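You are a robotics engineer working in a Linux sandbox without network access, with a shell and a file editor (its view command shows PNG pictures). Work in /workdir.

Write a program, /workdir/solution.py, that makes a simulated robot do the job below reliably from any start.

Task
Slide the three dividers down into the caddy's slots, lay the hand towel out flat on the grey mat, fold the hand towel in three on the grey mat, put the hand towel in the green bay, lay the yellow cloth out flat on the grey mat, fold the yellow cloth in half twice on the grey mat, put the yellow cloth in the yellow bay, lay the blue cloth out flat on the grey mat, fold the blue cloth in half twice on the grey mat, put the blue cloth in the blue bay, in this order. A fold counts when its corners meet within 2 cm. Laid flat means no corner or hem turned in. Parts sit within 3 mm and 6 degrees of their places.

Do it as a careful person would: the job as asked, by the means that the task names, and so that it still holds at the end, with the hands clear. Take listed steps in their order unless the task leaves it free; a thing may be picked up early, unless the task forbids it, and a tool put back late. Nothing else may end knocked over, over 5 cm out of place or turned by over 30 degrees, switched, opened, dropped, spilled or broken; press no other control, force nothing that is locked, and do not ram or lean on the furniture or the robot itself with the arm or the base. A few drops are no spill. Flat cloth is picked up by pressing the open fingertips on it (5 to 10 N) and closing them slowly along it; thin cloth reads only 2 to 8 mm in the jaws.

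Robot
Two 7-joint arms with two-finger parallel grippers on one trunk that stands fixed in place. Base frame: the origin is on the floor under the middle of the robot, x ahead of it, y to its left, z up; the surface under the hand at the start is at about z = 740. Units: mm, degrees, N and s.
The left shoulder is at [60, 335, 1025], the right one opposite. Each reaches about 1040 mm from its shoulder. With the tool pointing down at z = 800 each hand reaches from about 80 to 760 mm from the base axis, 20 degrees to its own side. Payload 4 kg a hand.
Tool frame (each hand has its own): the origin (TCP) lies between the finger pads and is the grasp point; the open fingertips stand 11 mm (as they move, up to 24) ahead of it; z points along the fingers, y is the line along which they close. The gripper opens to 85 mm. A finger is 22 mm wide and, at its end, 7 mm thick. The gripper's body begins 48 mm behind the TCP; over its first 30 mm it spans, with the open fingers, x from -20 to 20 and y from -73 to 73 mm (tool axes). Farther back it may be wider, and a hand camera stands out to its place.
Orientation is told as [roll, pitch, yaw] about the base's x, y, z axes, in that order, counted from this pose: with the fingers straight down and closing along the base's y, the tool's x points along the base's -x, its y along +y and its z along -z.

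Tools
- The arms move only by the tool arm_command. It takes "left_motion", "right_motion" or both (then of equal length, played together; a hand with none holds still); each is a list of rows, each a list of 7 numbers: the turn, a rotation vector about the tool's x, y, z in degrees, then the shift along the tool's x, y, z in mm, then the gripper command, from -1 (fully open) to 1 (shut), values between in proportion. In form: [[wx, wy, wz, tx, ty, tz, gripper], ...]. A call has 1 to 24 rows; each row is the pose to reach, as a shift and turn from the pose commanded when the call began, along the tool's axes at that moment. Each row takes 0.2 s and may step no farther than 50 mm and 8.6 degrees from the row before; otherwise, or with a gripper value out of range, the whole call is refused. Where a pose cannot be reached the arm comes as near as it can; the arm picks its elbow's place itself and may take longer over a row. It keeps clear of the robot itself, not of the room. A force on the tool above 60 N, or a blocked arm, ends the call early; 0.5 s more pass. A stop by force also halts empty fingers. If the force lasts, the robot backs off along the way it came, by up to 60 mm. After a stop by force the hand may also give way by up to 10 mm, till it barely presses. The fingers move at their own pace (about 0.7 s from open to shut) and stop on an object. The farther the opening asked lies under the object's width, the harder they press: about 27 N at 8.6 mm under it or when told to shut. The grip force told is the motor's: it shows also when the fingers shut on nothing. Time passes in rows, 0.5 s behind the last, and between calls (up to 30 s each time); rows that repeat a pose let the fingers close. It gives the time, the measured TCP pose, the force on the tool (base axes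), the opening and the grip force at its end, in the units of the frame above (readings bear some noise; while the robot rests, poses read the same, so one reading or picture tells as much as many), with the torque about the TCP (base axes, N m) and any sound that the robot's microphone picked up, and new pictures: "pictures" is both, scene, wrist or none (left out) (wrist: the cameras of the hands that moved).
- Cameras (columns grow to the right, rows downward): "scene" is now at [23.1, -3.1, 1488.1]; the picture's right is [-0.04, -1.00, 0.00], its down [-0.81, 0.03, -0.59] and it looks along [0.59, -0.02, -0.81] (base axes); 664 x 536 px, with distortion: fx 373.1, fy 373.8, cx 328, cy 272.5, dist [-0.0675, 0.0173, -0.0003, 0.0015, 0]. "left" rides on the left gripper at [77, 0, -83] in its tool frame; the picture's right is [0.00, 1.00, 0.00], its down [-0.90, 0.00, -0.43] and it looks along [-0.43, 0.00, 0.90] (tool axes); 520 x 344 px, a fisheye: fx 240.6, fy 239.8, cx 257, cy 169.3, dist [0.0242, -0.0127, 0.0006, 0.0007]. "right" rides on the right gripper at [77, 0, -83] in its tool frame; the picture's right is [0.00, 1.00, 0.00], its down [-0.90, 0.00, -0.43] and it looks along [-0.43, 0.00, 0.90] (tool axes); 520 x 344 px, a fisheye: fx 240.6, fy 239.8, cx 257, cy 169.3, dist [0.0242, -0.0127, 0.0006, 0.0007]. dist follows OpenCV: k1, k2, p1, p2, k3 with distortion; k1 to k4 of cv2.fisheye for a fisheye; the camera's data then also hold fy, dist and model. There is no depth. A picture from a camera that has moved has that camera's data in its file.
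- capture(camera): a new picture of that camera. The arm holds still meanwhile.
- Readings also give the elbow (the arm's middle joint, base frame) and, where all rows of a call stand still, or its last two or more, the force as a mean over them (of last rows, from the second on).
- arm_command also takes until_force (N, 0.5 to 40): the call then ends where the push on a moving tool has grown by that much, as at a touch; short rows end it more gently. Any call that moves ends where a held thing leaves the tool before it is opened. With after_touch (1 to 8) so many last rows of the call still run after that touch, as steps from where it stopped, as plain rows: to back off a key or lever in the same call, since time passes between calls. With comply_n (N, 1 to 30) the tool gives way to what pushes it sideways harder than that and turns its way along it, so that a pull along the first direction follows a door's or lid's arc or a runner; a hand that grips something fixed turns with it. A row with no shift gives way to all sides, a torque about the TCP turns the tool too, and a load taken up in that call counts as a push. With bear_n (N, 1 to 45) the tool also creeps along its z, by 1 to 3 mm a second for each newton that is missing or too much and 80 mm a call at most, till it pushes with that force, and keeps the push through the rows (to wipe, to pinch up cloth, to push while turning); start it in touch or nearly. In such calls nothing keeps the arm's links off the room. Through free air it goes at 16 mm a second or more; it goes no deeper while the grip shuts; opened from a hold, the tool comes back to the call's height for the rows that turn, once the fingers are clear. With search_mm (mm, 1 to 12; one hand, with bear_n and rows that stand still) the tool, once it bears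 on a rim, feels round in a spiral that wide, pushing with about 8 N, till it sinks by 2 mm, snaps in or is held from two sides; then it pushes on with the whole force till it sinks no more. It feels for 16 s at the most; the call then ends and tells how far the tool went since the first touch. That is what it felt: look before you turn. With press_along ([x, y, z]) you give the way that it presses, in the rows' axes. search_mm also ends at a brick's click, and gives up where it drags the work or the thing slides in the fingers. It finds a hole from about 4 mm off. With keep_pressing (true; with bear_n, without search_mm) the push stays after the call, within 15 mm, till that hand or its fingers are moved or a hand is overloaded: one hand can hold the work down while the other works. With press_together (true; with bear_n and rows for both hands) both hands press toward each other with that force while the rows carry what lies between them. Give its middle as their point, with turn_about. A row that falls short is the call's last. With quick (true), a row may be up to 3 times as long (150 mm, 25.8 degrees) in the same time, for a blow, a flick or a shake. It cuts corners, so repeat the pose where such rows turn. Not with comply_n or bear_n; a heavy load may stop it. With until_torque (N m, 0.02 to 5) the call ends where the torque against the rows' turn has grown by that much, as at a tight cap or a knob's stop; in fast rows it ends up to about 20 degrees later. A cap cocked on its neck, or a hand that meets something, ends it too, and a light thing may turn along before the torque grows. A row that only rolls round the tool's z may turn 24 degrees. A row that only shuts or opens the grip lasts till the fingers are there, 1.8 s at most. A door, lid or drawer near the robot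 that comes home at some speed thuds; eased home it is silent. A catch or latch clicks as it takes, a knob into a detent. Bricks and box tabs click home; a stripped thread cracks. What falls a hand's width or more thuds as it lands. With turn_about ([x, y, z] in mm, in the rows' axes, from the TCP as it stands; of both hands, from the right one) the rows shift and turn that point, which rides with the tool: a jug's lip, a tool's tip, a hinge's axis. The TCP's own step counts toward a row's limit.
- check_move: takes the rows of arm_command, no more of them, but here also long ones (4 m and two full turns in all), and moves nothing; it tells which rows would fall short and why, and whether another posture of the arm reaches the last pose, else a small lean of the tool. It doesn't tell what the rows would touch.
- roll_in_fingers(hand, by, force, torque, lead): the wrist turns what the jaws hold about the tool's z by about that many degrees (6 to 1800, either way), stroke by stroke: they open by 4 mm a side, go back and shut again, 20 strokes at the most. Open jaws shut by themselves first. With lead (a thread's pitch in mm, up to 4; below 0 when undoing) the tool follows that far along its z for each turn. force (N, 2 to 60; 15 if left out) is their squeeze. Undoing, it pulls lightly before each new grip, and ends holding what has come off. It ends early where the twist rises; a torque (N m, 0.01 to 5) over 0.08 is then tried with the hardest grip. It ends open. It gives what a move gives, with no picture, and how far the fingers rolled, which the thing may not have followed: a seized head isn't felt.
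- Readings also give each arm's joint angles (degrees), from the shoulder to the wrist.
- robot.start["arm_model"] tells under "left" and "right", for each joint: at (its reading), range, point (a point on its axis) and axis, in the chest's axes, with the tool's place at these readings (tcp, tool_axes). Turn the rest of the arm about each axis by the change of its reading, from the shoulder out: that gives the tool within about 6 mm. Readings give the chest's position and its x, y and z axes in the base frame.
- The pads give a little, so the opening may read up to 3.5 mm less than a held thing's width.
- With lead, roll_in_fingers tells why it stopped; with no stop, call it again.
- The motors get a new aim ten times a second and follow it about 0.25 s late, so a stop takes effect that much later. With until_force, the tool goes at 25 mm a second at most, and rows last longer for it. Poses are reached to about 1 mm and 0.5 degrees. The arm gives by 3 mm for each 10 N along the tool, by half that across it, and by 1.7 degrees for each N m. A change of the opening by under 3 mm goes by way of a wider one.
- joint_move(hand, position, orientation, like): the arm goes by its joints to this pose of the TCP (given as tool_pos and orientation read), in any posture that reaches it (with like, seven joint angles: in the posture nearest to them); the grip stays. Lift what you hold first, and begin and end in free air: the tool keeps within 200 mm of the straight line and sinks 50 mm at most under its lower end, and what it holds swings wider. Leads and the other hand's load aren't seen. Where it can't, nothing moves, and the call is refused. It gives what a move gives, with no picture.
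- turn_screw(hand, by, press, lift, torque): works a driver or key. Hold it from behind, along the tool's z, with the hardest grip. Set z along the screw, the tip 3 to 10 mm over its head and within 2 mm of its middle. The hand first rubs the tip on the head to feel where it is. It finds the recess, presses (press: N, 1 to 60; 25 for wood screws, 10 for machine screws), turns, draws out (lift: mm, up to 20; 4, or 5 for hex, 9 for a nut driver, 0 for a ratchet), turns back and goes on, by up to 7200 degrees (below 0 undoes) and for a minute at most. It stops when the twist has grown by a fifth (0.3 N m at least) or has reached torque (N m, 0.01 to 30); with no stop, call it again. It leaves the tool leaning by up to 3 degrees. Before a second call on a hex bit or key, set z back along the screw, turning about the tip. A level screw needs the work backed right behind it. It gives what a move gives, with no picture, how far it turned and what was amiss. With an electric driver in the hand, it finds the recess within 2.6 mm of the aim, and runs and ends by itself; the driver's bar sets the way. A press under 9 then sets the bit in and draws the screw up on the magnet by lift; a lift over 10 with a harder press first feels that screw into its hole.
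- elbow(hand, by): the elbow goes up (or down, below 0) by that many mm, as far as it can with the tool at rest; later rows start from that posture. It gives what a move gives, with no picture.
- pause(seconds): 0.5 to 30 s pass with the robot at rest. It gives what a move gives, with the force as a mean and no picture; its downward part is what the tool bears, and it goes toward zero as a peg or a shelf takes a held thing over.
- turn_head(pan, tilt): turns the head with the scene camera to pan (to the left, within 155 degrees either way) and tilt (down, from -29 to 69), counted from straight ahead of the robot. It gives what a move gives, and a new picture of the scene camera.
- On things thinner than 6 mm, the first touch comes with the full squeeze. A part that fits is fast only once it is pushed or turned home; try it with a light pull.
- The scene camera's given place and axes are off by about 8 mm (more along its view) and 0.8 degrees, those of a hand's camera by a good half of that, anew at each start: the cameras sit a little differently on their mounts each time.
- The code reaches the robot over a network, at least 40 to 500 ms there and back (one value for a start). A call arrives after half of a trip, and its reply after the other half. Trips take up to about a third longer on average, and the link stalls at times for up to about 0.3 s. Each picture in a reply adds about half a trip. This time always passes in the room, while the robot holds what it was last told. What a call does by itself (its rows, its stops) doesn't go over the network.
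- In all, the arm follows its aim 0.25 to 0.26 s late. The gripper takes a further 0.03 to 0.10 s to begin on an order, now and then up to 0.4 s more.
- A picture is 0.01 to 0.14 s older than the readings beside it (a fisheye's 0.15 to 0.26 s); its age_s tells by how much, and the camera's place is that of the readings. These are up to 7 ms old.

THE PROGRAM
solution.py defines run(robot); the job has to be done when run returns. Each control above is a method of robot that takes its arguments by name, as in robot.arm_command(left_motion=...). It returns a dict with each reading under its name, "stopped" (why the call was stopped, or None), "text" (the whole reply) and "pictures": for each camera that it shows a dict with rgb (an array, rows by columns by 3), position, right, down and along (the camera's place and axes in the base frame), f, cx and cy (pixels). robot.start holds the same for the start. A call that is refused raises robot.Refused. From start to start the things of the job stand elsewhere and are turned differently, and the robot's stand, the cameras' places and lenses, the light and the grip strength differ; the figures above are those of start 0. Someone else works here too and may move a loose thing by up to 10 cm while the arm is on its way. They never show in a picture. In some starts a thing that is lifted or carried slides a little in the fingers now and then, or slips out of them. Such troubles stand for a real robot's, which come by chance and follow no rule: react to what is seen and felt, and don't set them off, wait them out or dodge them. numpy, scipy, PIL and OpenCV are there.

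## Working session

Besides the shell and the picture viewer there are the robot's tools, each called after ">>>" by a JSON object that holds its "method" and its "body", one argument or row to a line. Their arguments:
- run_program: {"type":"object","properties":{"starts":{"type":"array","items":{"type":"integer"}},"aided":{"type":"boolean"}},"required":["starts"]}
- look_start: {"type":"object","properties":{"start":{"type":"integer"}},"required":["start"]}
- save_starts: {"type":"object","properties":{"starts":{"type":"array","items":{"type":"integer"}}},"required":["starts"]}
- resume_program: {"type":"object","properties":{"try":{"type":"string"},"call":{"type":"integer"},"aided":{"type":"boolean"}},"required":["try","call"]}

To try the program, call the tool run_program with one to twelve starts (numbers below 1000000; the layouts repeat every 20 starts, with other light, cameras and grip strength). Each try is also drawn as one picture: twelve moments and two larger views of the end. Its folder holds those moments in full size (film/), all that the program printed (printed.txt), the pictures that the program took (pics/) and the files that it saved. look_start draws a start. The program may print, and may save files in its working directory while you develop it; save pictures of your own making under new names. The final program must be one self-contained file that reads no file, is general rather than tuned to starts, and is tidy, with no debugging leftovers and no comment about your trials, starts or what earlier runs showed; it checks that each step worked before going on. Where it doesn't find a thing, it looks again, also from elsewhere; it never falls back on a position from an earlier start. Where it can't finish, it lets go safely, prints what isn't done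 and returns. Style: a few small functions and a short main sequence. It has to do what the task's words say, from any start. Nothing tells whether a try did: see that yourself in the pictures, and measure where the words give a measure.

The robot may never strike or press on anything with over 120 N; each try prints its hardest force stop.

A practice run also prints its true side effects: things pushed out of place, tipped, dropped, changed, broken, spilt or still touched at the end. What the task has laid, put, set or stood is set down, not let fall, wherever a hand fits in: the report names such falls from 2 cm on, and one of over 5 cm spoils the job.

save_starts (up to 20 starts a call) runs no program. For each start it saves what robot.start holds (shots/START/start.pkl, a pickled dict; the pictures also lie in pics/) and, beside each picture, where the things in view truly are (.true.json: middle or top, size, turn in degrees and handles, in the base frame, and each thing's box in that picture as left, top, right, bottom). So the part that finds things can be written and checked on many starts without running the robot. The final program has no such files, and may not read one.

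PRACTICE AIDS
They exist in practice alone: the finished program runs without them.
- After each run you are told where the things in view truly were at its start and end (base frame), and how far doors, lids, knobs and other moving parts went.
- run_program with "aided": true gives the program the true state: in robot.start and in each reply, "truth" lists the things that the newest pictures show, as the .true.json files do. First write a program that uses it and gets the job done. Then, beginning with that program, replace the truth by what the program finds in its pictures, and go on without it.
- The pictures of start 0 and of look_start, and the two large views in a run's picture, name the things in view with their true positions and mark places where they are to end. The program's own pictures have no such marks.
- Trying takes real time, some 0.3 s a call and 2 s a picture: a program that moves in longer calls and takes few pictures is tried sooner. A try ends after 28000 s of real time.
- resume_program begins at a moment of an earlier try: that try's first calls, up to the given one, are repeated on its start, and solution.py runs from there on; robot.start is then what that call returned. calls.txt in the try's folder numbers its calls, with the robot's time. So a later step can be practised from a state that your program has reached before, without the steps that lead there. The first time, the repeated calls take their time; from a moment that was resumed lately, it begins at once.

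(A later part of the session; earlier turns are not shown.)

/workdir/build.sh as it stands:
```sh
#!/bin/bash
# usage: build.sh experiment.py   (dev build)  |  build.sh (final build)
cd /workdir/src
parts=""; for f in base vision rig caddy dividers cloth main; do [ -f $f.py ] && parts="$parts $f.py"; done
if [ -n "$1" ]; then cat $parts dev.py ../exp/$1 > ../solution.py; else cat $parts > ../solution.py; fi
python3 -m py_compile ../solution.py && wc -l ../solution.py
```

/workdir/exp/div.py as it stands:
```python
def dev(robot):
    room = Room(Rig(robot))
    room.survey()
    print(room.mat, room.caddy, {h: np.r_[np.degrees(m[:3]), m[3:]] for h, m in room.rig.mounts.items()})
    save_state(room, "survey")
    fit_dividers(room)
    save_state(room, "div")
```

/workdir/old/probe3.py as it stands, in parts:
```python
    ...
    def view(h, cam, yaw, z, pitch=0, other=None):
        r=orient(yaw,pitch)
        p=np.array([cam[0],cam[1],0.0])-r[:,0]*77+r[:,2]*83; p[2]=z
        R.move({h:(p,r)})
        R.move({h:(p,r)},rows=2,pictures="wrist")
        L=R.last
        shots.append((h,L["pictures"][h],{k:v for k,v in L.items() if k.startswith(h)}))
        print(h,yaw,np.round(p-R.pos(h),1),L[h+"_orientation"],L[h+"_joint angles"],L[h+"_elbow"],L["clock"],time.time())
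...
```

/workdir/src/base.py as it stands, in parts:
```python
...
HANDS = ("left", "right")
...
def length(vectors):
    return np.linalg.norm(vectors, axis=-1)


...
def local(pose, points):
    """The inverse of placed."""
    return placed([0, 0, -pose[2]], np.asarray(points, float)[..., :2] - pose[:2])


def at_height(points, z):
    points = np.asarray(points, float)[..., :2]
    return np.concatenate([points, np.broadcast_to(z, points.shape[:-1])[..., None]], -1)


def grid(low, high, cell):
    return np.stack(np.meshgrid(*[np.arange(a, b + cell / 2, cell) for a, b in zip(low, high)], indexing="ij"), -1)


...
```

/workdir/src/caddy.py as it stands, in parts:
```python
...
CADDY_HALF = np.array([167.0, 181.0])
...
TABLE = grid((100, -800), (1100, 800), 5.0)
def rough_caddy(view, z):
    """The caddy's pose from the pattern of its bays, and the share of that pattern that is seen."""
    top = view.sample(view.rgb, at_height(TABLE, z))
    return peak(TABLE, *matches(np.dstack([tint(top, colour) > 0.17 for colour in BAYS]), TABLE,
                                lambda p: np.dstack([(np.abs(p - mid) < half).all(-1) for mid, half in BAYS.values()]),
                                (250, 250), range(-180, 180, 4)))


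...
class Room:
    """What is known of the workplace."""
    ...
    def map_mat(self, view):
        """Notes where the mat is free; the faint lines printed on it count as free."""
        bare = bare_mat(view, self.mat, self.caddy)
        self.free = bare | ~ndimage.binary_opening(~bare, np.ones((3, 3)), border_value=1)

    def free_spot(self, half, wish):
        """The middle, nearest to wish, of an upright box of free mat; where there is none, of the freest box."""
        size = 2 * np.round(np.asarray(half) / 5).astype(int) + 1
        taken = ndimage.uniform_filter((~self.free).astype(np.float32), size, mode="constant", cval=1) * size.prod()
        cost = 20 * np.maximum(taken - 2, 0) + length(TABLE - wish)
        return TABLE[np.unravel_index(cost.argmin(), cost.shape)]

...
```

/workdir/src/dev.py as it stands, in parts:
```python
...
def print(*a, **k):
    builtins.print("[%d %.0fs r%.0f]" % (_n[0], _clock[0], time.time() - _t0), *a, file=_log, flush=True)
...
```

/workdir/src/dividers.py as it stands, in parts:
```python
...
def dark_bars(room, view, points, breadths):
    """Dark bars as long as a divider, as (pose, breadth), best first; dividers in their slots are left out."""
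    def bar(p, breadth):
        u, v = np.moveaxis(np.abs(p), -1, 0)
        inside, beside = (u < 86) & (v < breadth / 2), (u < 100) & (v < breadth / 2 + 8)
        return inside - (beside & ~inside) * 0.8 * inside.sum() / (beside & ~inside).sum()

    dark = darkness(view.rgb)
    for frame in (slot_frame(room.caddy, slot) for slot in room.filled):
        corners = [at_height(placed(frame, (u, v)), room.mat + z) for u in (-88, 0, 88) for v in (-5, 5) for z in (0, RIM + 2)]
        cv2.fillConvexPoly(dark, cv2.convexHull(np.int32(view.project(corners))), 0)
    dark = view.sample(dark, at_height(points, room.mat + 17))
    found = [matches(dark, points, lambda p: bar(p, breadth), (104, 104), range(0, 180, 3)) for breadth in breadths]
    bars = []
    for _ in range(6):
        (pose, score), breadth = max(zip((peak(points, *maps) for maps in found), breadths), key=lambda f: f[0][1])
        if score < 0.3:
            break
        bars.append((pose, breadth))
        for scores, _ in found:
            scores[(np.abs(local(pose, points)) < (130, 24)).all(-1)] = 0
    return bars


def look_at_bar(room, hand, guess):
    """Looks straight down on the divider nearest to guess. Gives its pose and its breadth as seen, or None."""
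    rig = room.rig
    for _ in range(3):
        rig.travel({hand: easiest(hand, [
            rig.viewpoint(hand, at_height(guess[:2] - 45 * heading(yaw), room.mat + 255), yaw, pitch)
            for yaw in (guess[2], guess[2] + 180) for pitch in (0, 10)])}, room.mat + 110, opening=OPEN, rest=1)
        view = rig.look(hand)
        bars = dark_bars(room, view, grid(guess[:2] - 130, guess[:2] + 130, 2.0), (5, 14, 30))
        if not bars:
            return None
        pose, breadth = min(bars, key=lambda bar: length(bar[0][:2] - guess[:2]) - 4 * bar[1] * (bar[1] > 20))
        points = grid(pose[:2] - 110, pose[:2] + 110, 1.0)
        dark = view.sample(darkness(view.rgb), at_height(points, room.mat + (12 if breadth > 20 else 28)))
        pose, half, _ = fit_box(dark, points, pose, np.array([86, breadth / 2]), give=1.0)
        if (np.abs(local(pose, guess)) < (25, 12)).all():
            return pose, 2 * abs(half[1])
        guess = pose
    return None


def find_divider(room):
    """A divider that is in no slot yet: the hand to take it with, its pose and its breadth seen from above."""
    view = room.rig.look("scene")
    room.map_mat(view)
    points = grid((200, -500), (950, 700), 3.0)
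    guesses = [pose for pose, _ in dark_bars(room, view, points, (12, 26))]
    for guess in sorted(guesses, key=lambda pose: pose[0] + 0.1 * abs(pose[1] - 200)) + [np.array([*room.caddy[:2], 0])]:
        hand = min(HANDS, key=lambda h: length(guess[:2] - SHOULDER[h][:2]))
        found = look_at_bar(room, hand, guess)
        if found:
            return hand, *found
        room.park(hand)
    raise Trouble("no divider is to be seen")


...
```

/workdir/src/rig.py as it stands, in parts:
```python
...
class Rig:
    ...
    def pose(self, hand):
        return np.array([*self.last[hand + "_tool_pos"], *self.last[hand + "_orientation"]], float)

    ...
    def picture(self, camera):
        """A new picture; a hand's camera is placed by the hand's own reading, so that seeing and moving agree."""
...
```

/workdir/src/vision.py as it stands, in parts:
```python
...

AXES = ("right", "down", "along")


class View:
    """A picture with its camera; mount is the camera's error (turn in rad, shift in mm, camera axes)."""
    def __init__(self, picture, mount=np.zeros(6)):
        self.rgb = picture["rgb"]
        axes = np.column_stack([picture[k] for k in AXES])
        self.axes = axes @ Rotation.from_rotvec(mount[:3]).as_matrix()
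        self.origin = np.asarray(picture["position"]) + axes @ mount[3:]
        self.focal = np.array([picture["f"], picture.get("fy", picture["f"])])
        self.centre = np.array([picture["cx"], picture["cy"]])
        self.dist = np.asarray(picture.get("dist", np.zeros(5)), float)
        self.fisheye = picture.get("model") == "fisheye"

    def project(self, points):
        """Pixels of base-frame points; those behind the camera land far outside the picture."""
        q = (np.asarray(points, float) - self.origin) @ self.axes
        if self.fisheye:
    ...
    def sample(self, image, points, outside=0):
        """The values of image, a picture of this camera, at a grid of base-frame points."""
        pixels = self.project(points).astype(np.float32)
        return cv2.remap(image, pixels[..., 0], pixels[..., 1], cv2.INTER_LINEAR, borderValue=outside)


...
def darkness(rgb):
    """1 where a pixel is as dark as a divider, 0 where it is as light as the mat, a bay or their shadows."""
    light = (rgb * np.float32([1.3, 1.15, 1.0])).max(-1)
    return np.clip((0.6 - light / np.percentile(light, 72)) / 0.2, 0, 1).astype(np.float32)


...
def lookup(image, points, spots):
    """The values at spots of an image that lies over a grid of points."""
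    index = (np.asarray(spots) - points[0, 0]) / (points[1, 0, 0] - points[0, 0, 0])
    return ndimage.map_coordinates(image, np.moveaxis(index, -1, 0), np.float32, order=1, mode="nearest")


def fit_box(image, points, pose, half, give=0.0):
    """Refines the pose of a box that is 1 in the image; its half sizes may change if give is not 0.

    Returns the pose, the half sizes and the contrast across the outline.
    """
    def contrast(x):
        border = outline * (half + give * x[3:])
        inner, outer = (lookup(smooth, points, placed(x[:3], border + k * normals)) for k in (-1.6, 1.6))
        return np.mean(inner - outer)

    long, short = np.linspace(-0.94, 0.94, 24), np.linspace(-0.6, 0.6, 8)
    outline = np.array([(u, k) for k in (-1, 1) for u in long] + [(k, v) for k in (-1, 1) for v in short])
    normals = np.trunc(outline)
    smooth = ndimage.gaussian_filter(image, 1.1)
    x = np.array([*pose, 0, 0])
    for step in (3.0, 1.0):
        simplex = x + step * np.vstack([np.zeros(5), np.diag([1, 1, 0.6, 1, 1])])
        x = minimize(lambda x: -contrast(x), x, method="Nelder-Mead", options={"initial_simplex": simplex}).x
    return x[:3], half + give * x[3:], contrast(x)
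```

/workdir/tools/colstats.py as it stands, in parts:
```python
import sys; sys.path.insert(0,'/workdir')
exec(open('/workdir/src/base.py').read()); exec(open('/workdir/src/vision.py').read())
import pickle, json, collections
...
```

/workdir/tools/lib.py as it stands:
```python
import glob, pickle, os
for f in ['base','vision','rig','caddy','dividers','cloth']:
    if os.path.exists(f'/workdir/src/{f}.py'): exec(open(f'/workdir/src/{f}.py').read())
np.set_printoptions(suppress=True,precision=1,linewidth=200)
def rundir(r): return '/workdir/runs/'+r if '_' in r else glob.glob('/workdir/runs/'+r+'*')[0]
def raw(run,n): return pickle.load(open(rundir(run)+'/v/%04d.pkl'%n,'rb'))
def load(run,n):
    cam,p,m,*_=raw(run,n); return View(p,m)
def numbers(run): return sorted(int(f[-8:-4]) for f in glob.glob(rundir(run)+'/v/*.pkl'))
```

View /workdir/view/m.png

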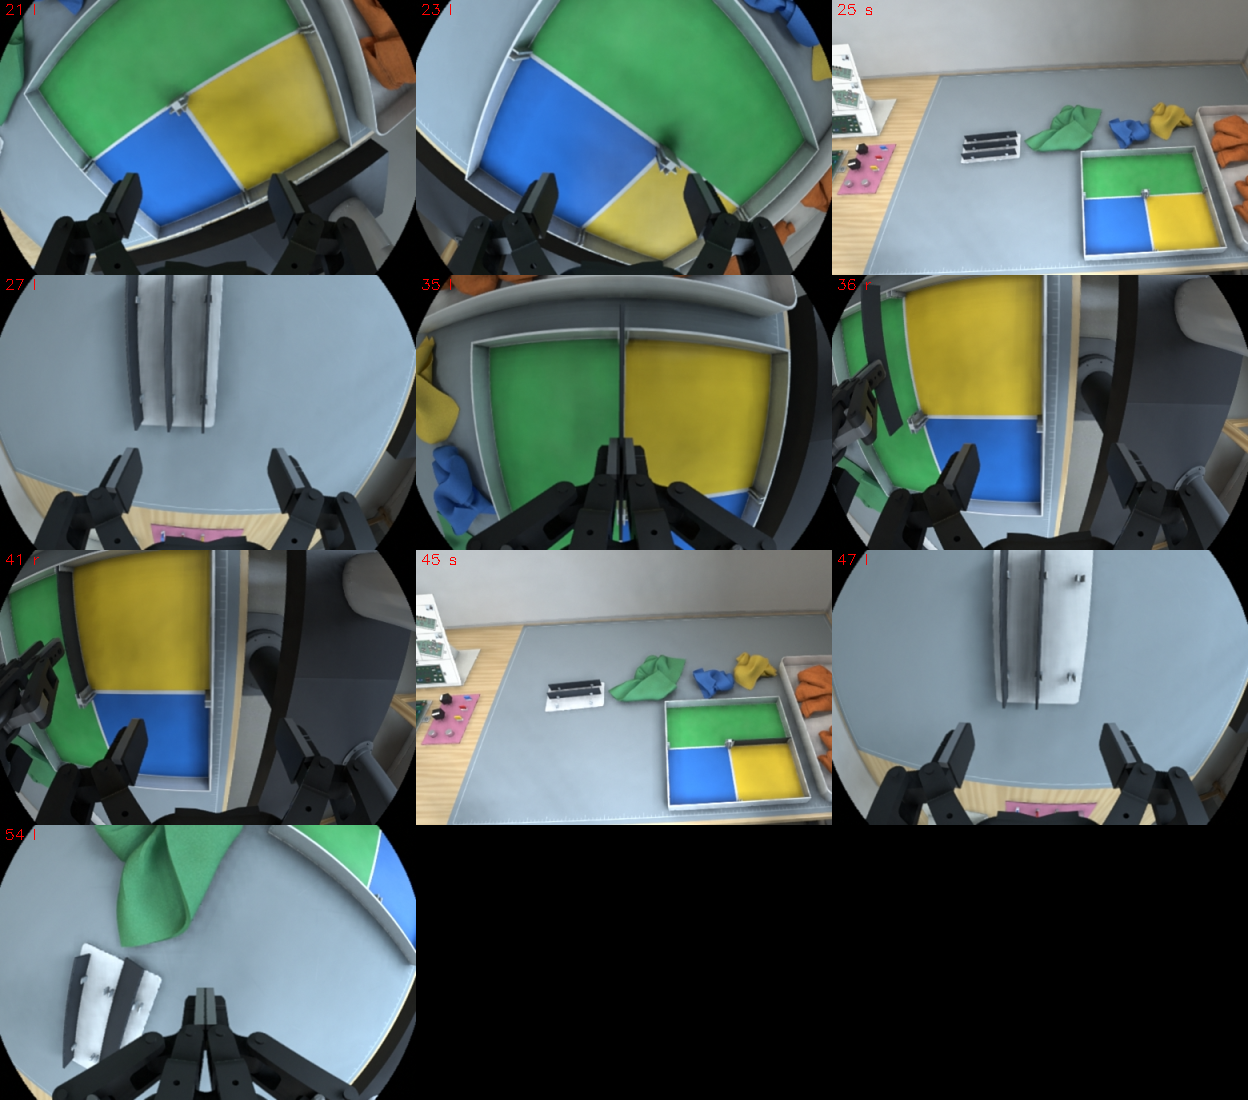

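```bash
cd /workdir; python3 - <<'E'
import re
p='src/vision.py'; s=open(p).read()
s=s.replace('''        self.fisheye = picture.get("model") == "fisheye"
''','''        self.fisheye = picture.get("model") == "fisheye"
        rows, columns = np.indices(self.rgb.shape[:2])
        inside = (np.hypot(columns - self.centre[0], rows - self.centre[1]) < 250) & (rows < FINGER_ROW)
        self.clear = np.float32(inside | (not self.fisheye))
''')
s=s.replace('''AXES = ("right", "down", "along")
''','''AXES = ("right", "down", "along")
FINGER_ROW = 200                    # below this row a hand's camera sees its own fingers
''')
s=s.replace('''def fit_box(image, points, pose, half, give=0.0):
    """Refines the pose of a box that is 1 in the image; its half sizes may change if give is not 0.
''','''def fit_box(image, points, pose, half, give=(0, 0)):
    """Refines the pose of a box that is 1 in the image; a half size may change where give is 1.
''')
open(p,'w').write(s)
p='src/dividers.py'; s=open(p).read()
s=s.replace('''    dark = darkness(view.rgb)
    for frame in''','''    dark = darkness(view.rgb) * view.clear
    for frame in''')
s=s.replace('''    dark = view.sample(dark, at_height(points, room.mat + 17))
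''','''    dark = view.sample(dark, at_height(points, room.mat + 17)) * room.in_play(points)
''')
s=s.replace("np.array([86, breadth / 2]), give=1.0)","np.array([86, breadth / 2]), give=(0, 1))")
open(p,'w').write(s)
p='src/caddy.py'; s=open(p).read()
s=s.replace('''    def free_spot(self''','''    def in_play(self, points):
        """Which points are over the open mat with what stands amid it, or over the caddy."""
        spread = ndimage.binary_closing(self.free, np.ones((31, 31)), border_value=0)
        return (lookup(np.float32(spread), TABLE, points) > 0.5) | (np.abs(local(self.caddy, points)) < CADDY_HALF + 3).all(-1)

    def free_spot(self''')
open(p,'w').write(s)
E
cat > tools/t_div.py <<'E'
exec(open('tools/lib.py').read())
room=Room(None); d=pickle.load(open('runs/007_start0/state_survey.pkl','rb'))[0]; room.__dict__.update(d); room.filled=[]
v=load('007',25); room.map_mat(v)
cv2.imwrite('view/m.png',cv2.resize(np.hstack([room.free*255,room.in_play(TABLE)*255]).astype(np.uint8)[::-1,::-1],None,fx=2,fy=2))
print(dark_bars(room,v,grid((200,-500),(950,700),3.0),(12,26)))
for s in range(20):
    st=pickle.load(open(f'shots/{s}/start.pkl','rb')); v=View(st['pictures']['scene'])
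    room.caddy,_=rough_caddy(v,744); room.map_mat(v)
    print(s,[(np.round(p).tolist(),b) for p,b in dark_bars(room,v,grid((200,-500),(950,700),3.0),(12,26))])
E
python3 tools/t_div.py
```

```text
[(array([629., 310.,  96.]), 26), (array([704., 316.,  93.]), 26), (array([668., 313.,  96.]), 26)]
0 [([704.0, 316.0, 93.0], 26), ([629.0, 310.0, 96.0], 26), ([668.0, 313.0, 96.0], 26), ([869.0, 229.0, 27.0], 26), ([866.0, 370.0, 93.0], 12), ([863.0, 199.0, 3.0], 12)]
1 [([707.0, 331.0, 93.0], 26), ([668.0, 331.0, 93.0], 26), ([632.0, 328.0, 93.0], 26), ([629.0, 85.0, 93.0], 12), ([530.0, -320.0, 0.0], 12), ([602.0, -68.0, 90.0], 12)]
2 [([641.0, 361.0, 90.0], 26), ([677.0, 361.0, 90.0], 26), ([605.0, 364.0, 87.0], 26), ([866.0, -404.0, 171.0], 26), ([863.0, -437.0, 129.0], 26), ([899.0, -434.0, 90.0], 26)]
3 [([602.0, 262.0, 93.0], 26), ([641.0, 265.0, 93.0], 26), ([680.0, 265.0, 93.0], 26), ([593.0, 52.0, 93.0], 12), ([491.0, -392.0, 0.0], 12)]
4 [([617.0, 337.0, 66.0], 12), ([653.0, 325.0, 66.0], 12), ([686.0, 307.0, 66.0], 12), ([611.0, 70.0, 90.0], 12)]
5 [([626.0, 97.0, 93.0], 12), ([737.0, 451.0, 0.0], 12), ([770.0, 487.0, 33.0], 26), ([926.0, 394.0, 24.0], 26)]
6 [([695.0, 361.0, 84.0], 26), ([659.0, 367.0, 84.0], 26), ([620.0, 367.0, 84.0], 26), ([620.0, 127.0, 90.0], 12), ([527.0, -323.0, 0.0], 12), ([797.0, -134.0, 177.0], 12)]
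7 [([776.0, 292.0, 0.0], 12), ([605.0, -254.0, 90.0], 26), ([377.0, 28.0, 0.0], 12), ([533.0, -323.0, 177.0], 26), ([866.0, -194.0, 0.0], 12), ([509.0, 28.0, 0.0], 12)]
8 [([668.0, 310.0, 102.0], 26), ([632.0, 301.0, 102.0], 26), ([707.0, 313.0, 102.0], 26), ([623.0, 97.0, 93.0], 12), ([815.0, 199.0, 24.0], 26), ([821.0, 175.0, 0.0], 26)]
9 [([728.0, 373.0, 84.0], 26), ([689.0, 376.0, 84.0], 26), ([650.0, 376.0, 84.0], 26), ([632.0, 103.0, 90.0], 12), ([836.0, 193.0, 24.0], 26), ([842.0, 169.0, 177.0], 26)]
10 [([692.0, 358.0, 87.0], 26), ([731.0, 355.0, 87.0], 26), ([653.0, 361.0, 87.0], 26), ([890.0, 271.0, 15.0], 26), ([929.0, 484.0, 69.0], 12), ([869.0, 427.0, 3.0], 26)]
11 [([728.0, 322.0, 78.0], 26), ([689.0, 328.0, 78.0], 26), ([650.0, 337.0, 78.0], 26), ([638.0, 103.0, 93.0], 12)]
12 [([626.0, 370.0, 102.0], 26), ([662.0, 379.0, 102.0], 26), ([698.0, 388.0, 102.0], 26), ([866.0, 286.0, 3.0], 26), ([617.0, 76.0, 93.0], 12), ([887.0, 460.0, 90.0], 12)]
13 [([689.0, 334.0, 93.0], 26), ([728.0, 340.0, 93.0], 26), ([653.0, 331.0, 93.0], 26), ([830.0, 307.0, 90.0], 26), ([767.0, 262.0, 3.0], 12), ([785.0, 319.0, 45.0], 26)]
14 [([692.0, 367.0, 78.0], 26), ([656.0, 376.0, 78.0], 26), ([620.0, 385.0, 75.0], 12), ([854.0, 223.0, 24.0], 26), ([617.0, 106.0, 93.0], 12), ([896.0, 193.0, 15.0], 26)]
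15 [([647.0, 373.0, 117.0], 26), ([683.0, 391.0, 117.0], 26), ([719.0, 409.0, 117.0], 26), ([638.0, 94.0, 90.0], 12), ([935.0, 367.0, 90.0], 12), ([872.0, 469.0, 9.0], 26)]
16 [([671.0, 391.0, 78.0], 26), ([707.0, 379.0, 78.0], 26), ([635.0, 400.0, 78.0], 26), ([875.0, 340.0, 90.0], 26), ([872.0, 202.0, 24.0], 26), ([509.0, -326.0, 0.0], 12)]
17 [([641.0, 310.0, 99.0], 26), ([677.0, 316.0, 99.0], 26), ([716.0, 322.0, 99.0], 26), ([881.0, 379.0, 90.0], 12), ([854.0, 319.0, 9.0], 26), ([629.0, 73.0, 87.0], 12)]
18 [([632.0, 340.0, 66.0], 12), ([665.0, 325.0, 63.0], 12), ([698.0, 307.0, 63.0], 12), ([617.0, 76.0, 90.0], 12), ([788.0, -218.0, 0.0], 12)]
19 [([632.0, 397.0, 66.0], 12), ([665.0, 379.0, 66.0], 12), ([701.0, 364.0, 63.0], 12), ([626.0, 85.0, 93.0], 12)]
```

View /workdir/view/m.png

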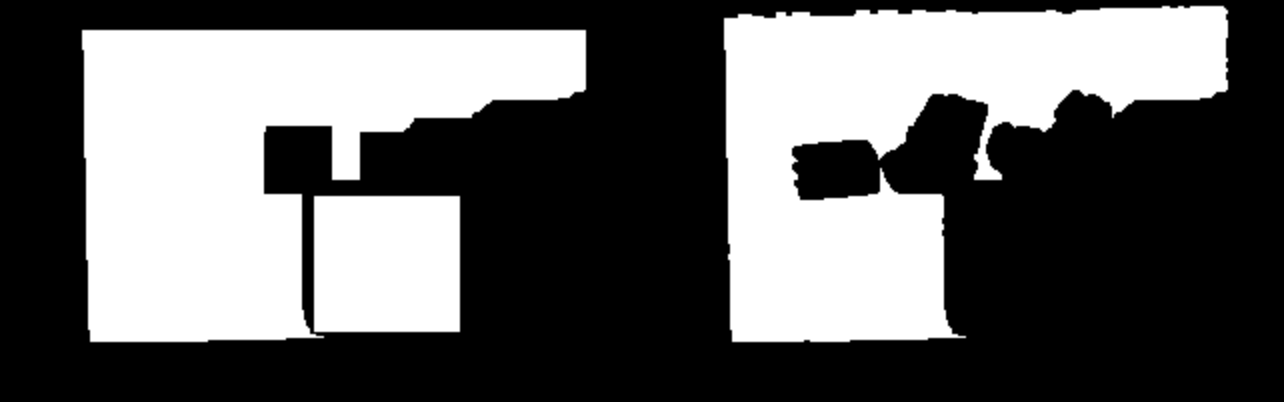

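```bash
cd /workdir; python3 - <<'E'
p='src/caddy.py'; s=open(p).read()
a=s.index('    def in_play'); b=s.index('    def free_spot(self')
s=s[:a]+'''    def on_mat(self, points):
        """Which points lie within the outline of the free mat and the caddy."""
        known = self.free | (np.abs(local(self.caddy, TABLE)) < CADDY_HALF).all(-1)
        hull = cv2.fillConvexPoly(np.zeros(known.shape, np.float32), cv2.convexHull(cv2.findNonZero(np.uint8(known))), 1)
        return lookup(hull, TABLE, points) > 0.5

'''+s[b:]
open(p,'w').write(s)
p='src/dividers.py'; s=open(p).read()
s=s.replace("room.in_play(points)","room.on_mat(points)")
s=s.replace('''        if score < 0.3:
            break
        bars.append((pose, breadth))''','''        least = max(least, 0.6 * score)
        if score < least:
            break
        bars.append((pose, breadth))''').replace("    bars = []\n","    bars, least = [], 0.3\n")
s=s.replace('"""Dark bars as long as a divider, as (pose, breadth), best first;','"""The plainest dark bars as long as a divider, as (pose, breadth);')
open(p,'w').write(s)
E
sed -i 's/in_play/on_mat/' tools/t_div.py; python3 tools/t_div.py | head -8
./build.sh div.py
```

```text
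[(array([629., 310.,  96.]), 26), (array([704., 316.,  93.]), 26), (array([668., 313.,  96.]), 26), (array([ 416., -368.,    0.]), 26), (array([ 548., -368.,    0.]), 26)]
0 [([704.0, 316.0, 93.0], 26), ([629.0, 310.0, 96.0], 26), ([668.0, 313.0, 96.0], 26), ([821.0, -224.0, 90.0], 26), ([935.0, 340.0, 93.0], 26), ([794.0, -302.0, 9.0], 26)]
1 [([707.0, 331.0, 93.0], 26), ([668.0, 331.0, 93.0], 26), ([632.0, 328.0, 93.0], 26), ([479.0, -353.0, 0.0], 26), ([629.0, 82.0, 93.0], 12), ([839.0, -365.0, 174.0], 26)]
2 [([641.0, 361.0, 90.0], 26), ([677.0, 361.0, 90.0], 26), ([605.0, 364.0, 87.0], 26), ([389.0, -371.0, 0.0], 26), ([521.0, -371.0, 0.0], 26), ([866.0, -398.0, 177.0], 26)]
3 [([602.0, 262.0, 93.0], 26), ([641.0, 265.0, 93.0], 26), ([680.0, 265.0, 93.0], 26), ([596.0, 22.0, 93.0], 12), ([227.0, -170.0, 90.0], 12), ([866.0, -419.0, 162.0], 26)]
4 [([617.0, 337.0, 66.0], 12), ([653.0, 325.0, 66.0], 12), ([686.0, 307.0, 66.0], 12), ([389.0, -359.0, 177.0], 12), ([254.0, -236.0, 90.0], 12), ([614.0, 70.0, 93.0], 12)]
5 [([665.0, 349.0, 90.0], 26), ([626.0, 349.0, 90.0], 26), ([701.0, 346.0, 90.0], 26), ([629.0, 76.0, 93.0], 12), ([464.0, -374.0, 174.0], 12), ([269.0, -191.0, 93.0], 12)]
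6 [([695.0, 361.0, 84.0], 26), ([659.0, 367.0, 84.0], 26), ([620.0, 367.0, 84.0], 26), ([269.0, -158.0, 93.0], 12), ([809.0, -287.0, 12.0], 26), ([821.0, -212.0, 90.0], 26)]
817 ../solution.py
```

```bash
cd /workdir; python3 - <<'E'
p='src/dividers.py'; s=open(p).read()
a=s.index('    guesses = [pose for pose, _ in dark_bars'); b=s.index('        hand = min(HANDS, key=lambda h: length(guess')
s=s[:a]+'''    hemmed = 5 * ndimage.distance_transform_edt(~room.free)
    guesses = sorted((pose for pose, _ in dark_bars(room, view, points, (12, 26))),
                     key=lambda pose: pose[0] / 2 + 3 * max(lookup(hemmed, TABLE, [pose[:2]])[0] - 60, 0))
    for guess in guesses + [np.array([*room.caddy[:2], 0])]:
'''+s[b:]
open(p,'w').write(s)
E
./build.sh div.py
```

```text
819 ../solution.py
```

>>> {"method": "run_program", "body": {
  "starts": [0,103,104,115,107,112]
}}

```text
start 0: the program ran to its end; ended at 426 s after 178 calls; force stops 0; side effects: shirt basket was pushed out of place; picture: runs/008_start0/film.png
truly, at the start (base frame, mm): divider middle [627.0, 308.0, 759.0], turned -86.0 degrees; divider middle [664.0, 311.0, 759.0], turned -86.0 degrees; divider middle [702.0, 313.0, 759.0], turned -86.0 degrees; hand towel middle [724.0, 56.0, 756.0]; grey mat top [660.0, -40.0, 740.0], turned 90.0 degrees; green bay top [531.0, -165.0, 744.0], turned -90.0 degrees; yellow cloth middle [752.0, -295.0, 760.0]; yellow bay top [366.0, -255.0, 744.0], turned -90.0 degrees; blue cloth middle [697.0, -147.0, 759.0]; blue bay top [366.0, -75.0, 744.0], turned -90.0 degrees; cloth caddy middle [442.0, -165.0, 757.0], turned -90.0 degrees; divider holder middle [664.0, 311.0, 748.0], turned -86.0 degrees
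truly, at the end (base frame, mm): divider middle [455.0, -257.0, 759.0], turned -90.0 degrees; divider middle [365.0, -165.0, 759.0], turned 0.0 degrees; divider middle [387.0, 190.0, 741.0], turned -94.0 degrees; hand towel middle [564.0, 577.0, 751.0]; grey mat top [660.0, -40.0, 740.0], turned 90.0 degrees; green bay top [532.0, -165.0, 744.0], turned -90.0 degrees; yellow bay top [366.0, -255.0, 744.0], turned -90.0 degrees; blue cloth middle [443.0, 159.0, 750.0]; blue bay top [366.0, -75.0, 744.0], turned -90.0 degrees; orange t-shirt middle [552.0, 512.0, 792.0]; cloth caddy middle [442.0, -165.0, 757.0], turned -90.0 degrees; shirt basket middle [565.0, 404.0, 783.0], turned 0.0 degrees; control knob middle [541.0, 743.0, 752.0], turned -90.0 degrees; relay middle [607.0, 743.0, 761.0], turned -75.0 degrees; orange t-shirt middle [551.0, 276.0, 778.0]
Traceback (most recent call last):
  File "solution.py", line 810, in run
    dev(Spy(robot))
    ~~~^^^^^^^^^^^^
  File "solution.py", line 818, in dev
    fit_dividers(room)
    ~~~~~~~~~~~~^^^^^^
  File "solution.py", line 749, in fit_dividers
    raise Trouble("a slot is still empty")
<run_path>.Trouble: a slot is still empty

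start 103: the program ran to its end; ended at 430 s after 172 calls; force stops 1, the hardest at 60 N; side effects: caddy was pushed out of place; caddy is still touched; picture: runs/008_start103/film.png
truly, at the start (base frame, mm): divider middle [582.0, 263.0, 759.0], turned -87.0 degrees; divider middle [620.0, 264.0, 759.0], turned -87.0 degrees; divider middle [658.0, 266.0, 759.0], turned -87.0 degrees; hand towel middle [674.0, 6.0, 756.0]; grey mat top [610.0, -90.0, 740.0], turned 90.0 degrees; green bay top [482.0, -215.0, 744.0], turned -90.0 degrees; yellow cloth middle [703.0, -345.0, 760.0]; yellow bay top [316.0, -305.0, 744.0], turned -90.0 degrees; blue cloth middle [647.0, -197.0, 759.0]; blue bay top [316.0, -125.0, 744.0], turned -90.0 degrees; cloth caddy middle [392.0, -215.0, 757.0], turned -90.0 degrees; control knob middle [491.0, 637.0, 752.0], turned -90.0 degrees; fuse middle [545.0, 628.0, 753.0], turned -90.0 degrees; control knob middle [491.0, 693.0, 752.0], turned -90.0 degrees; relay middle [557.0, 693.0, 761.0], turned -75.0 degrees; fuse middle [587.0, 628.0, 753.0], turned -90.0 degrees
truly, at the end (base frame, mm): divider middle [469.0, 134.0, 741.0], turned -180.0 degrees; divider middle [132.0, 25.0, 759.0], turned 103.0 degrees; divider middle [877.0, 362.0, 741.0], turned 179.0 degrees; hand towel middle [841.0, 160.0, 757.0]; grey mat top [610.0, -90.0, 740.0], turned 90.0 degrees; green bay top [78.0, -81.0, 744.0], turned 103.0 degrees; yellow cloth middle [703.0, -345.0, 760.0]; yellow bay top [219.0, 44.0, 744.0], turned 103.0 degrees; blue cloth middle [820.0, -121.0, 757.0]; blue bay top [260.0, -131.0, 744.0], turned 103.0 degrees; divider holder middle [371.0, 456.0, 748.0], turned -150.0 degrees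; orange t-shirt middle [346.0, -567.0, 766.0]; control knob middle [491.0, 637.0, 752.0], turned -90.0 degrees; shirt basket middle [470.0, -575.0, 765.0], turned -90.0 degrees; control knob middle [491.0, 693.0, 752.0], turned -90.0 degrees; fuse middle [545.0, 628.0, 753.0], turned -90.0 degrees
Traceback (most recent call last):
  File "solution.py", line 810, in run
    dev(Spy(robot))
    ~~~^^^^^^^^^^^^
  File "solution.py", line 818, in dev
    fit_dividers(room)
    ~~~~~~~~~~~~^^^^^^
  File "solution.py", line 749, in fit_dividers
    raise Trouble("a slot is still empty")
<run_path>.Trouble: a slot is still empty

start 104: the program ran to its end; ended at 536 s after 195 calls; force stops 0; side effects: mb relay0 tipped; mb relay1 tipped; mb fuse yellow tipped; shirt basket was pushed out of place; caddy was pushed out of place; mb relay0 was pushed out of place; picture: runs/008_start104/film.png
truly, at the start (base frame, mm): divider middle [628.0, 346.0, 759.0], turned -113.0 degrees; divider middle [663.0, 332.0, 759.0], turned -113.0 degrees; divider middle [698.0, 317.0, 759.0], turned -113.0 degrees; hand towel middle [724.0, 56.0, 756.0]; grey mat top [660.0, -40.0, 740.0], turned 90.0 degrees; green bay top [531.0, -165.0, 744.0], turned -90.0 degrees; yellow cloth middle [752.0, -295.0, 760.0]; yellow bay top [366.0, -255.0, 744.0], turned -90.0 degrees; blue cloth middle [697.0, -147.0, 759.0]; blue bay top [366.0, -75.0, 744.0], turned -90.0 degrees; cloth caddy middle [442.0, -165.0, 757.0], turned -90.0 degrees; control knob middle [541.0, 687.0, 752.0], turned -90.0 degrees; control knob middle [541.0, 743.0, 752.0], turned -90.0 degrees; fuse middle [595.0, 678.0, 753.0], turned -90.0 degrees; relay middle [607.0, 743.0, 761.0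], turned -75.0 degrees
truly, at the end (base frame, mm): divider middle [669.0, 504.0, 759.0], turned -144.0 degrees; divider middle [692.0, 474.0, 759.0], turned -144.0 degrees; divider middle [714.0, 443.0, 759.0], turned -144.0 degrees; hand towel middle [724.0, 51.0, 749.0]; grey mat top [660.0, -40.0, 740.0], turned 90.0 degrees; green bay top [604.0, 230.0, 771.0], turned 90.0 degrees; yellow cloth middle [743.0, -271.0, 759.0]; yellow bay top [770.0, 318.0, 770.0], turned 90.0 degrees; blue cloth middle [685.0, -120.0, 751.0]; blue bay top [768.0, 138.0, 762.0], turned 90.0 degrees; orange t-shirt middle [382.0, 644.0, 770.0]; shirt basket middle [325.0, 497.0, 767.0], turned -40.0 degrees; orange t-shirt middle [233.0, 443.0, 766.0]; fuse middle [609.0, 693.0, 746.0], turned -4.0 degrees; fuse middle [637.0, 678.0, 753.0], turned -91.0 degrees; control knob middle [560.0, 792.0, 748.0], turned -14.0 degrees
Traceback (most recent call last):
  File "solution.py", line 810, in run
    dev(Spy(robot))
    ~~~^^^^^^^^^^^^
  File "solution.py", line 818, in dev
    fit_dividers(room)
    ~~~~~~~~~~~~^^^^^^
  File "solution.py", line 749, in fit_dividers
    raise Trouble("a slot is still empty")
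<run_path>.Trouble: a slot is still empty

start 115: the program ran to its end; ended at 451 s after 209 calls; force stops 0; side effects: caddy was pushed out of place; picture: runs/008_start115/film.png
truly, at the start (base frame, mm): divider middle [636.0, 349.0, 759.0], turned -64.0 degrees; divider middle [670.0, 366.0, 759.0], turned -64.0 degrees; divider middle [704.0, 383.0, 759.0], turned -64.0 degrees; hand towel middle [724.0, 56.0, 756.0]; grey mat top [660.0, -40.0, 740.0], turned 90.0 degrees; green bay top [532.0, -165.0, 744.0], turned -90.0 degrees; yellow cloth middle [753.0, -295.0, 760.0]; yellow bay top [366.0, -255.0, 744.0], turned -90.0 degrees; blue cloth middle [697.0, -147.0, 759.0]; blue bay top [366.0, -75.0, 744.0], turned -90.0 degrees; control knob middle [541.0, 687.0, 752.0], turned -90.0 degrees; control knob middle [541.0, 743.0, 752.0], turned -90.0 degrees; fuse middle [595.0, 678.0, 753.0], turned -90.0 degrees; cloth caddy middle [442.0, -165.0, 757.0], turned -90.0 degrees; relay middle [607.0, 743.0, 761.0], turned -75.0 degrees; fuse middle [637.0, 678.0, 753.0], turned -90.0 degrees
truly, at the end (base frame, mm): divider middle [615.0, 488.0, 759.0], turned -4.0 degrees; divider middle [518.0, 405.0, 759.0], turned 86.0 degrees; divider middle [425.0, 165.0, 741.0], turned -1.0 degrees; hand towel middle [816.0, 119.0, 758.0]; grey mat top [660.0, -40.0, 740.0], turned 90.0 degrees; green bay top [529.0, 571.0, 744.0], turned -4.0 degrees; yellow cloth middle [753.0, -295.0, 760.0]; yellow bay top [608.0, 399.0, 744.0], turned -4.0 degrees; blue cloth middle [733.0, -125.0, 757.0]; blue bay top [428.0, 412.0, 744.0], turned -4.0 degrees; orange t-shirt middle [396.0, -517.0, 766.0]; shirt basket middle [520.0,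 -525.0, 765.0], turned -90.0 degrees; cloth caddy middle [523.0, 481.0, 757.0], turned -4.0 degrees; control knob middle [541.0, 687.0, 752.0], turned -90.0 degrees; orange t-shirt middle [635.0, -509.0, 770.0]; control knob middle [541.0, 743.0, 752.0], turned -90.0 degrees
Traceback (most recent call last):
  File "solution.py", line 810, in run
    dev(Spy(robot))
    ~~~^^^^^^^^^^^^
  File "solution.py", line 818, in dev
    fit_dividers(room)
    ~~~~~~~~~~~~^^^^^^
  File "solution.py", line 749, in fit_dividers
    raise Trouble("a slot is still empty")
<run_path>.Trouble: a slot is still empty

start 107: the program ran to its end; ended at 504 s after 214 calls; force stops 0; side effects: caddy was pushed out of place; shirt basket was pushed out of place; picture: runs/008_start107/film.png
truly, at the start (base frame, mm): divider middle [628.0, 360.0, 759.0], turned -100.0 degrees; divider middle [665.0, 353.0, 759.0], turned -100.0 degrees; divider middle [703.0, 347.0, 759.0], turned -100.0 degrees; hand towel middle [724.0, 56.0, 756.0]; grey mat top [660.0, -40.0, 740.0], turned 90.0 degrees; green bay top [531.0, -165.0, 744.0], turned -90.0 degrees; yellow cloth middle [752.0, -295.0, 760.0]; yellow bay top [366.0, -255.0, 744.0], turned -90.0 degrees; blue cloth middle [697.0, -147.0, 759.0]; blue bay top [366.0, -75.0, 744.0], turned -90.0 degrees; cloth caddy middle [442.0, -165.0, 757.0], turned -90.0 degrees; divider holder middle [665.0, 353.0, 748.0], turned -100.0 degrees; orange t-shirt middle [635.0, -509.0, 770.0]; orange t-shirt middle [396.0, -517.0, 766.0]; shirt basket middle [520.0, -525.0, 765.0], turned -90.0 degrees
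truly, at the end (base frame, mm): divider middle [830.0, 199.0, 772.0], turned 9.0 degrees; divider middle [609.0, -528.0, 760.0], turned -90.0 degrees; divider middle [375.0, 323.0, 755.0], turned -180.0 degrees; hand towel middle [729.0, 58.0, 749.0]; green bay top [686.0, -436.0, 746.0], turned -90.0 degrees; yellow cloth middle [735.0, -237.0, 756.0]; yellow bay top [520.0, -525.0, 745.0], turned -90.0 degrees; blue cloth middle [694.0, -123.0, 753.0]; blue bay top [521.0, -345.0, 747.0], turned -90.0 degrees; cloth caddy middle [596.0, -436.0, 759.0], turned -90.0 degrees; control knob middle [541.0, 687.0, 752.0], turned -90.0 degrees; control knob middle [541.0, 743.0, 752.0], turned -90.0 degrees; fuse middle [595.0, 678.0, 753.0], turned -90.0 degrees; relay middle [607.0, 743.0, 761.0], turned -75.0 degrees; fuse middle [637.0, 678.0, 753.0], turned -90.0 degrees
Traceback (most recent call last):
  File "solution.py", line 810, in run
    dev(Spy(robot))
    ~~~^^^^^^^^^^^^
  File "solution.py", line 818, in dev
    fit_dividers(room)
    ~~~~~~~~~~~~^^^^^^
  File "solution.py", line 749, in fit_dividers
    raise Trouble("a slot is still empty")
<run_path>.Trouble: a slot is still empty

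start 112: the program ran to its end; ended at 356 s after 148 calls; force stops 0; side effects: caddy was pushed out of place; caddy is still touched; picture: runs/008_start112/film.png
truly, at the start (base frame, mm): divider middle [629.0, 381.0, 759.0], turned -77.0 degrees; divider middle [666.0, 389.0, 759.0], turned -77.0 degrees; divider middle [703.0, 398.0, 759.0], turned -77.0 degrees; hand towel middle [724.0, 56.0, 756.0]; grey mat top [660.0, -40.0, 740.0], turned 90.0 degrees; green bay top [531.0, -165.0, 744.0], turned -90.0 degrees; yellow cloth middle [752.0, -295.0, 760.0]; yellow bay top [366.0, -255.0, 744.0], turned -90.0 degrees; blue cloth middle [697.0, -147.0, 759.0]; blue bay top [366.0, -75.0, 744.0], turned -90.0 degrees; cloth caddy middle [442.0, -165.0, 757.0], turned -90.0 degrees; orange t-shirt middle [635.0, -509.0, 770.0]; shirt basket middle [520.0, -525.0, 765.0], turned -90.0 degrees; orange t-shirt middle [396.0, -517.0, 766.0]; divider holder middle [666.0, 389.0, 748.0], turned -77.0 degrees
truly, at the end (base frame, mm): divider middle [620.0, 402.0, 759.0], turned -83.0 degrees; divider middle [475.0, 471.0, 755.0], turned 90.0 degrees; divider middle [695.0, 412.0, 759.0], turned -83.0 degrees; hand towel middle [834.0, 183.0, 757.0]; grey mat top [660.0, -40.0, 740.0], turned 90.0 degrees; green bay top [154.0, 117.0, 744.0], turned 117.0 degrees; yellow cloth middle [752.0, -295.0, 760.0]; yellow bay top [259.0, 273.0, 744.0], turned 117.0 degrees; blue cloth middle [869.0, -63.0, 757.0]; blue bay top [342.0, 113.0, 744.0], turned 117.0 degrees; orange t-shirt middle [396.0, -517.0, 766.0]; shirt basket middle [520.0, -525.0, 765.0], turned -90.0 degrees; control knob middle [541.0, 687.0, 752.0], turned -90.0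 degrees; orange t-shirt middle [635.0, -509.0, 770.0]; control knob middle [541.0, 743.0, 752.0], turned -90.0 degrees; fuse middle [595.0, 678.0, 753.0], turned -90.0 degrees
Traceback (most recent call last):
  File "solution.py", line 810, in run
    dev(Spy(robot))
    ~~~^^^^^^^^^^^^
  File "solution.py", line 818, in dev
    fit_dividers(room)
    ~~~~~~~~~~~~^^^^^^
  File "solution.py", line 749, in fit_dividers
    raise Trouble("a slot is still empty")
<run_path>.Trouble: a slot is still empty
```

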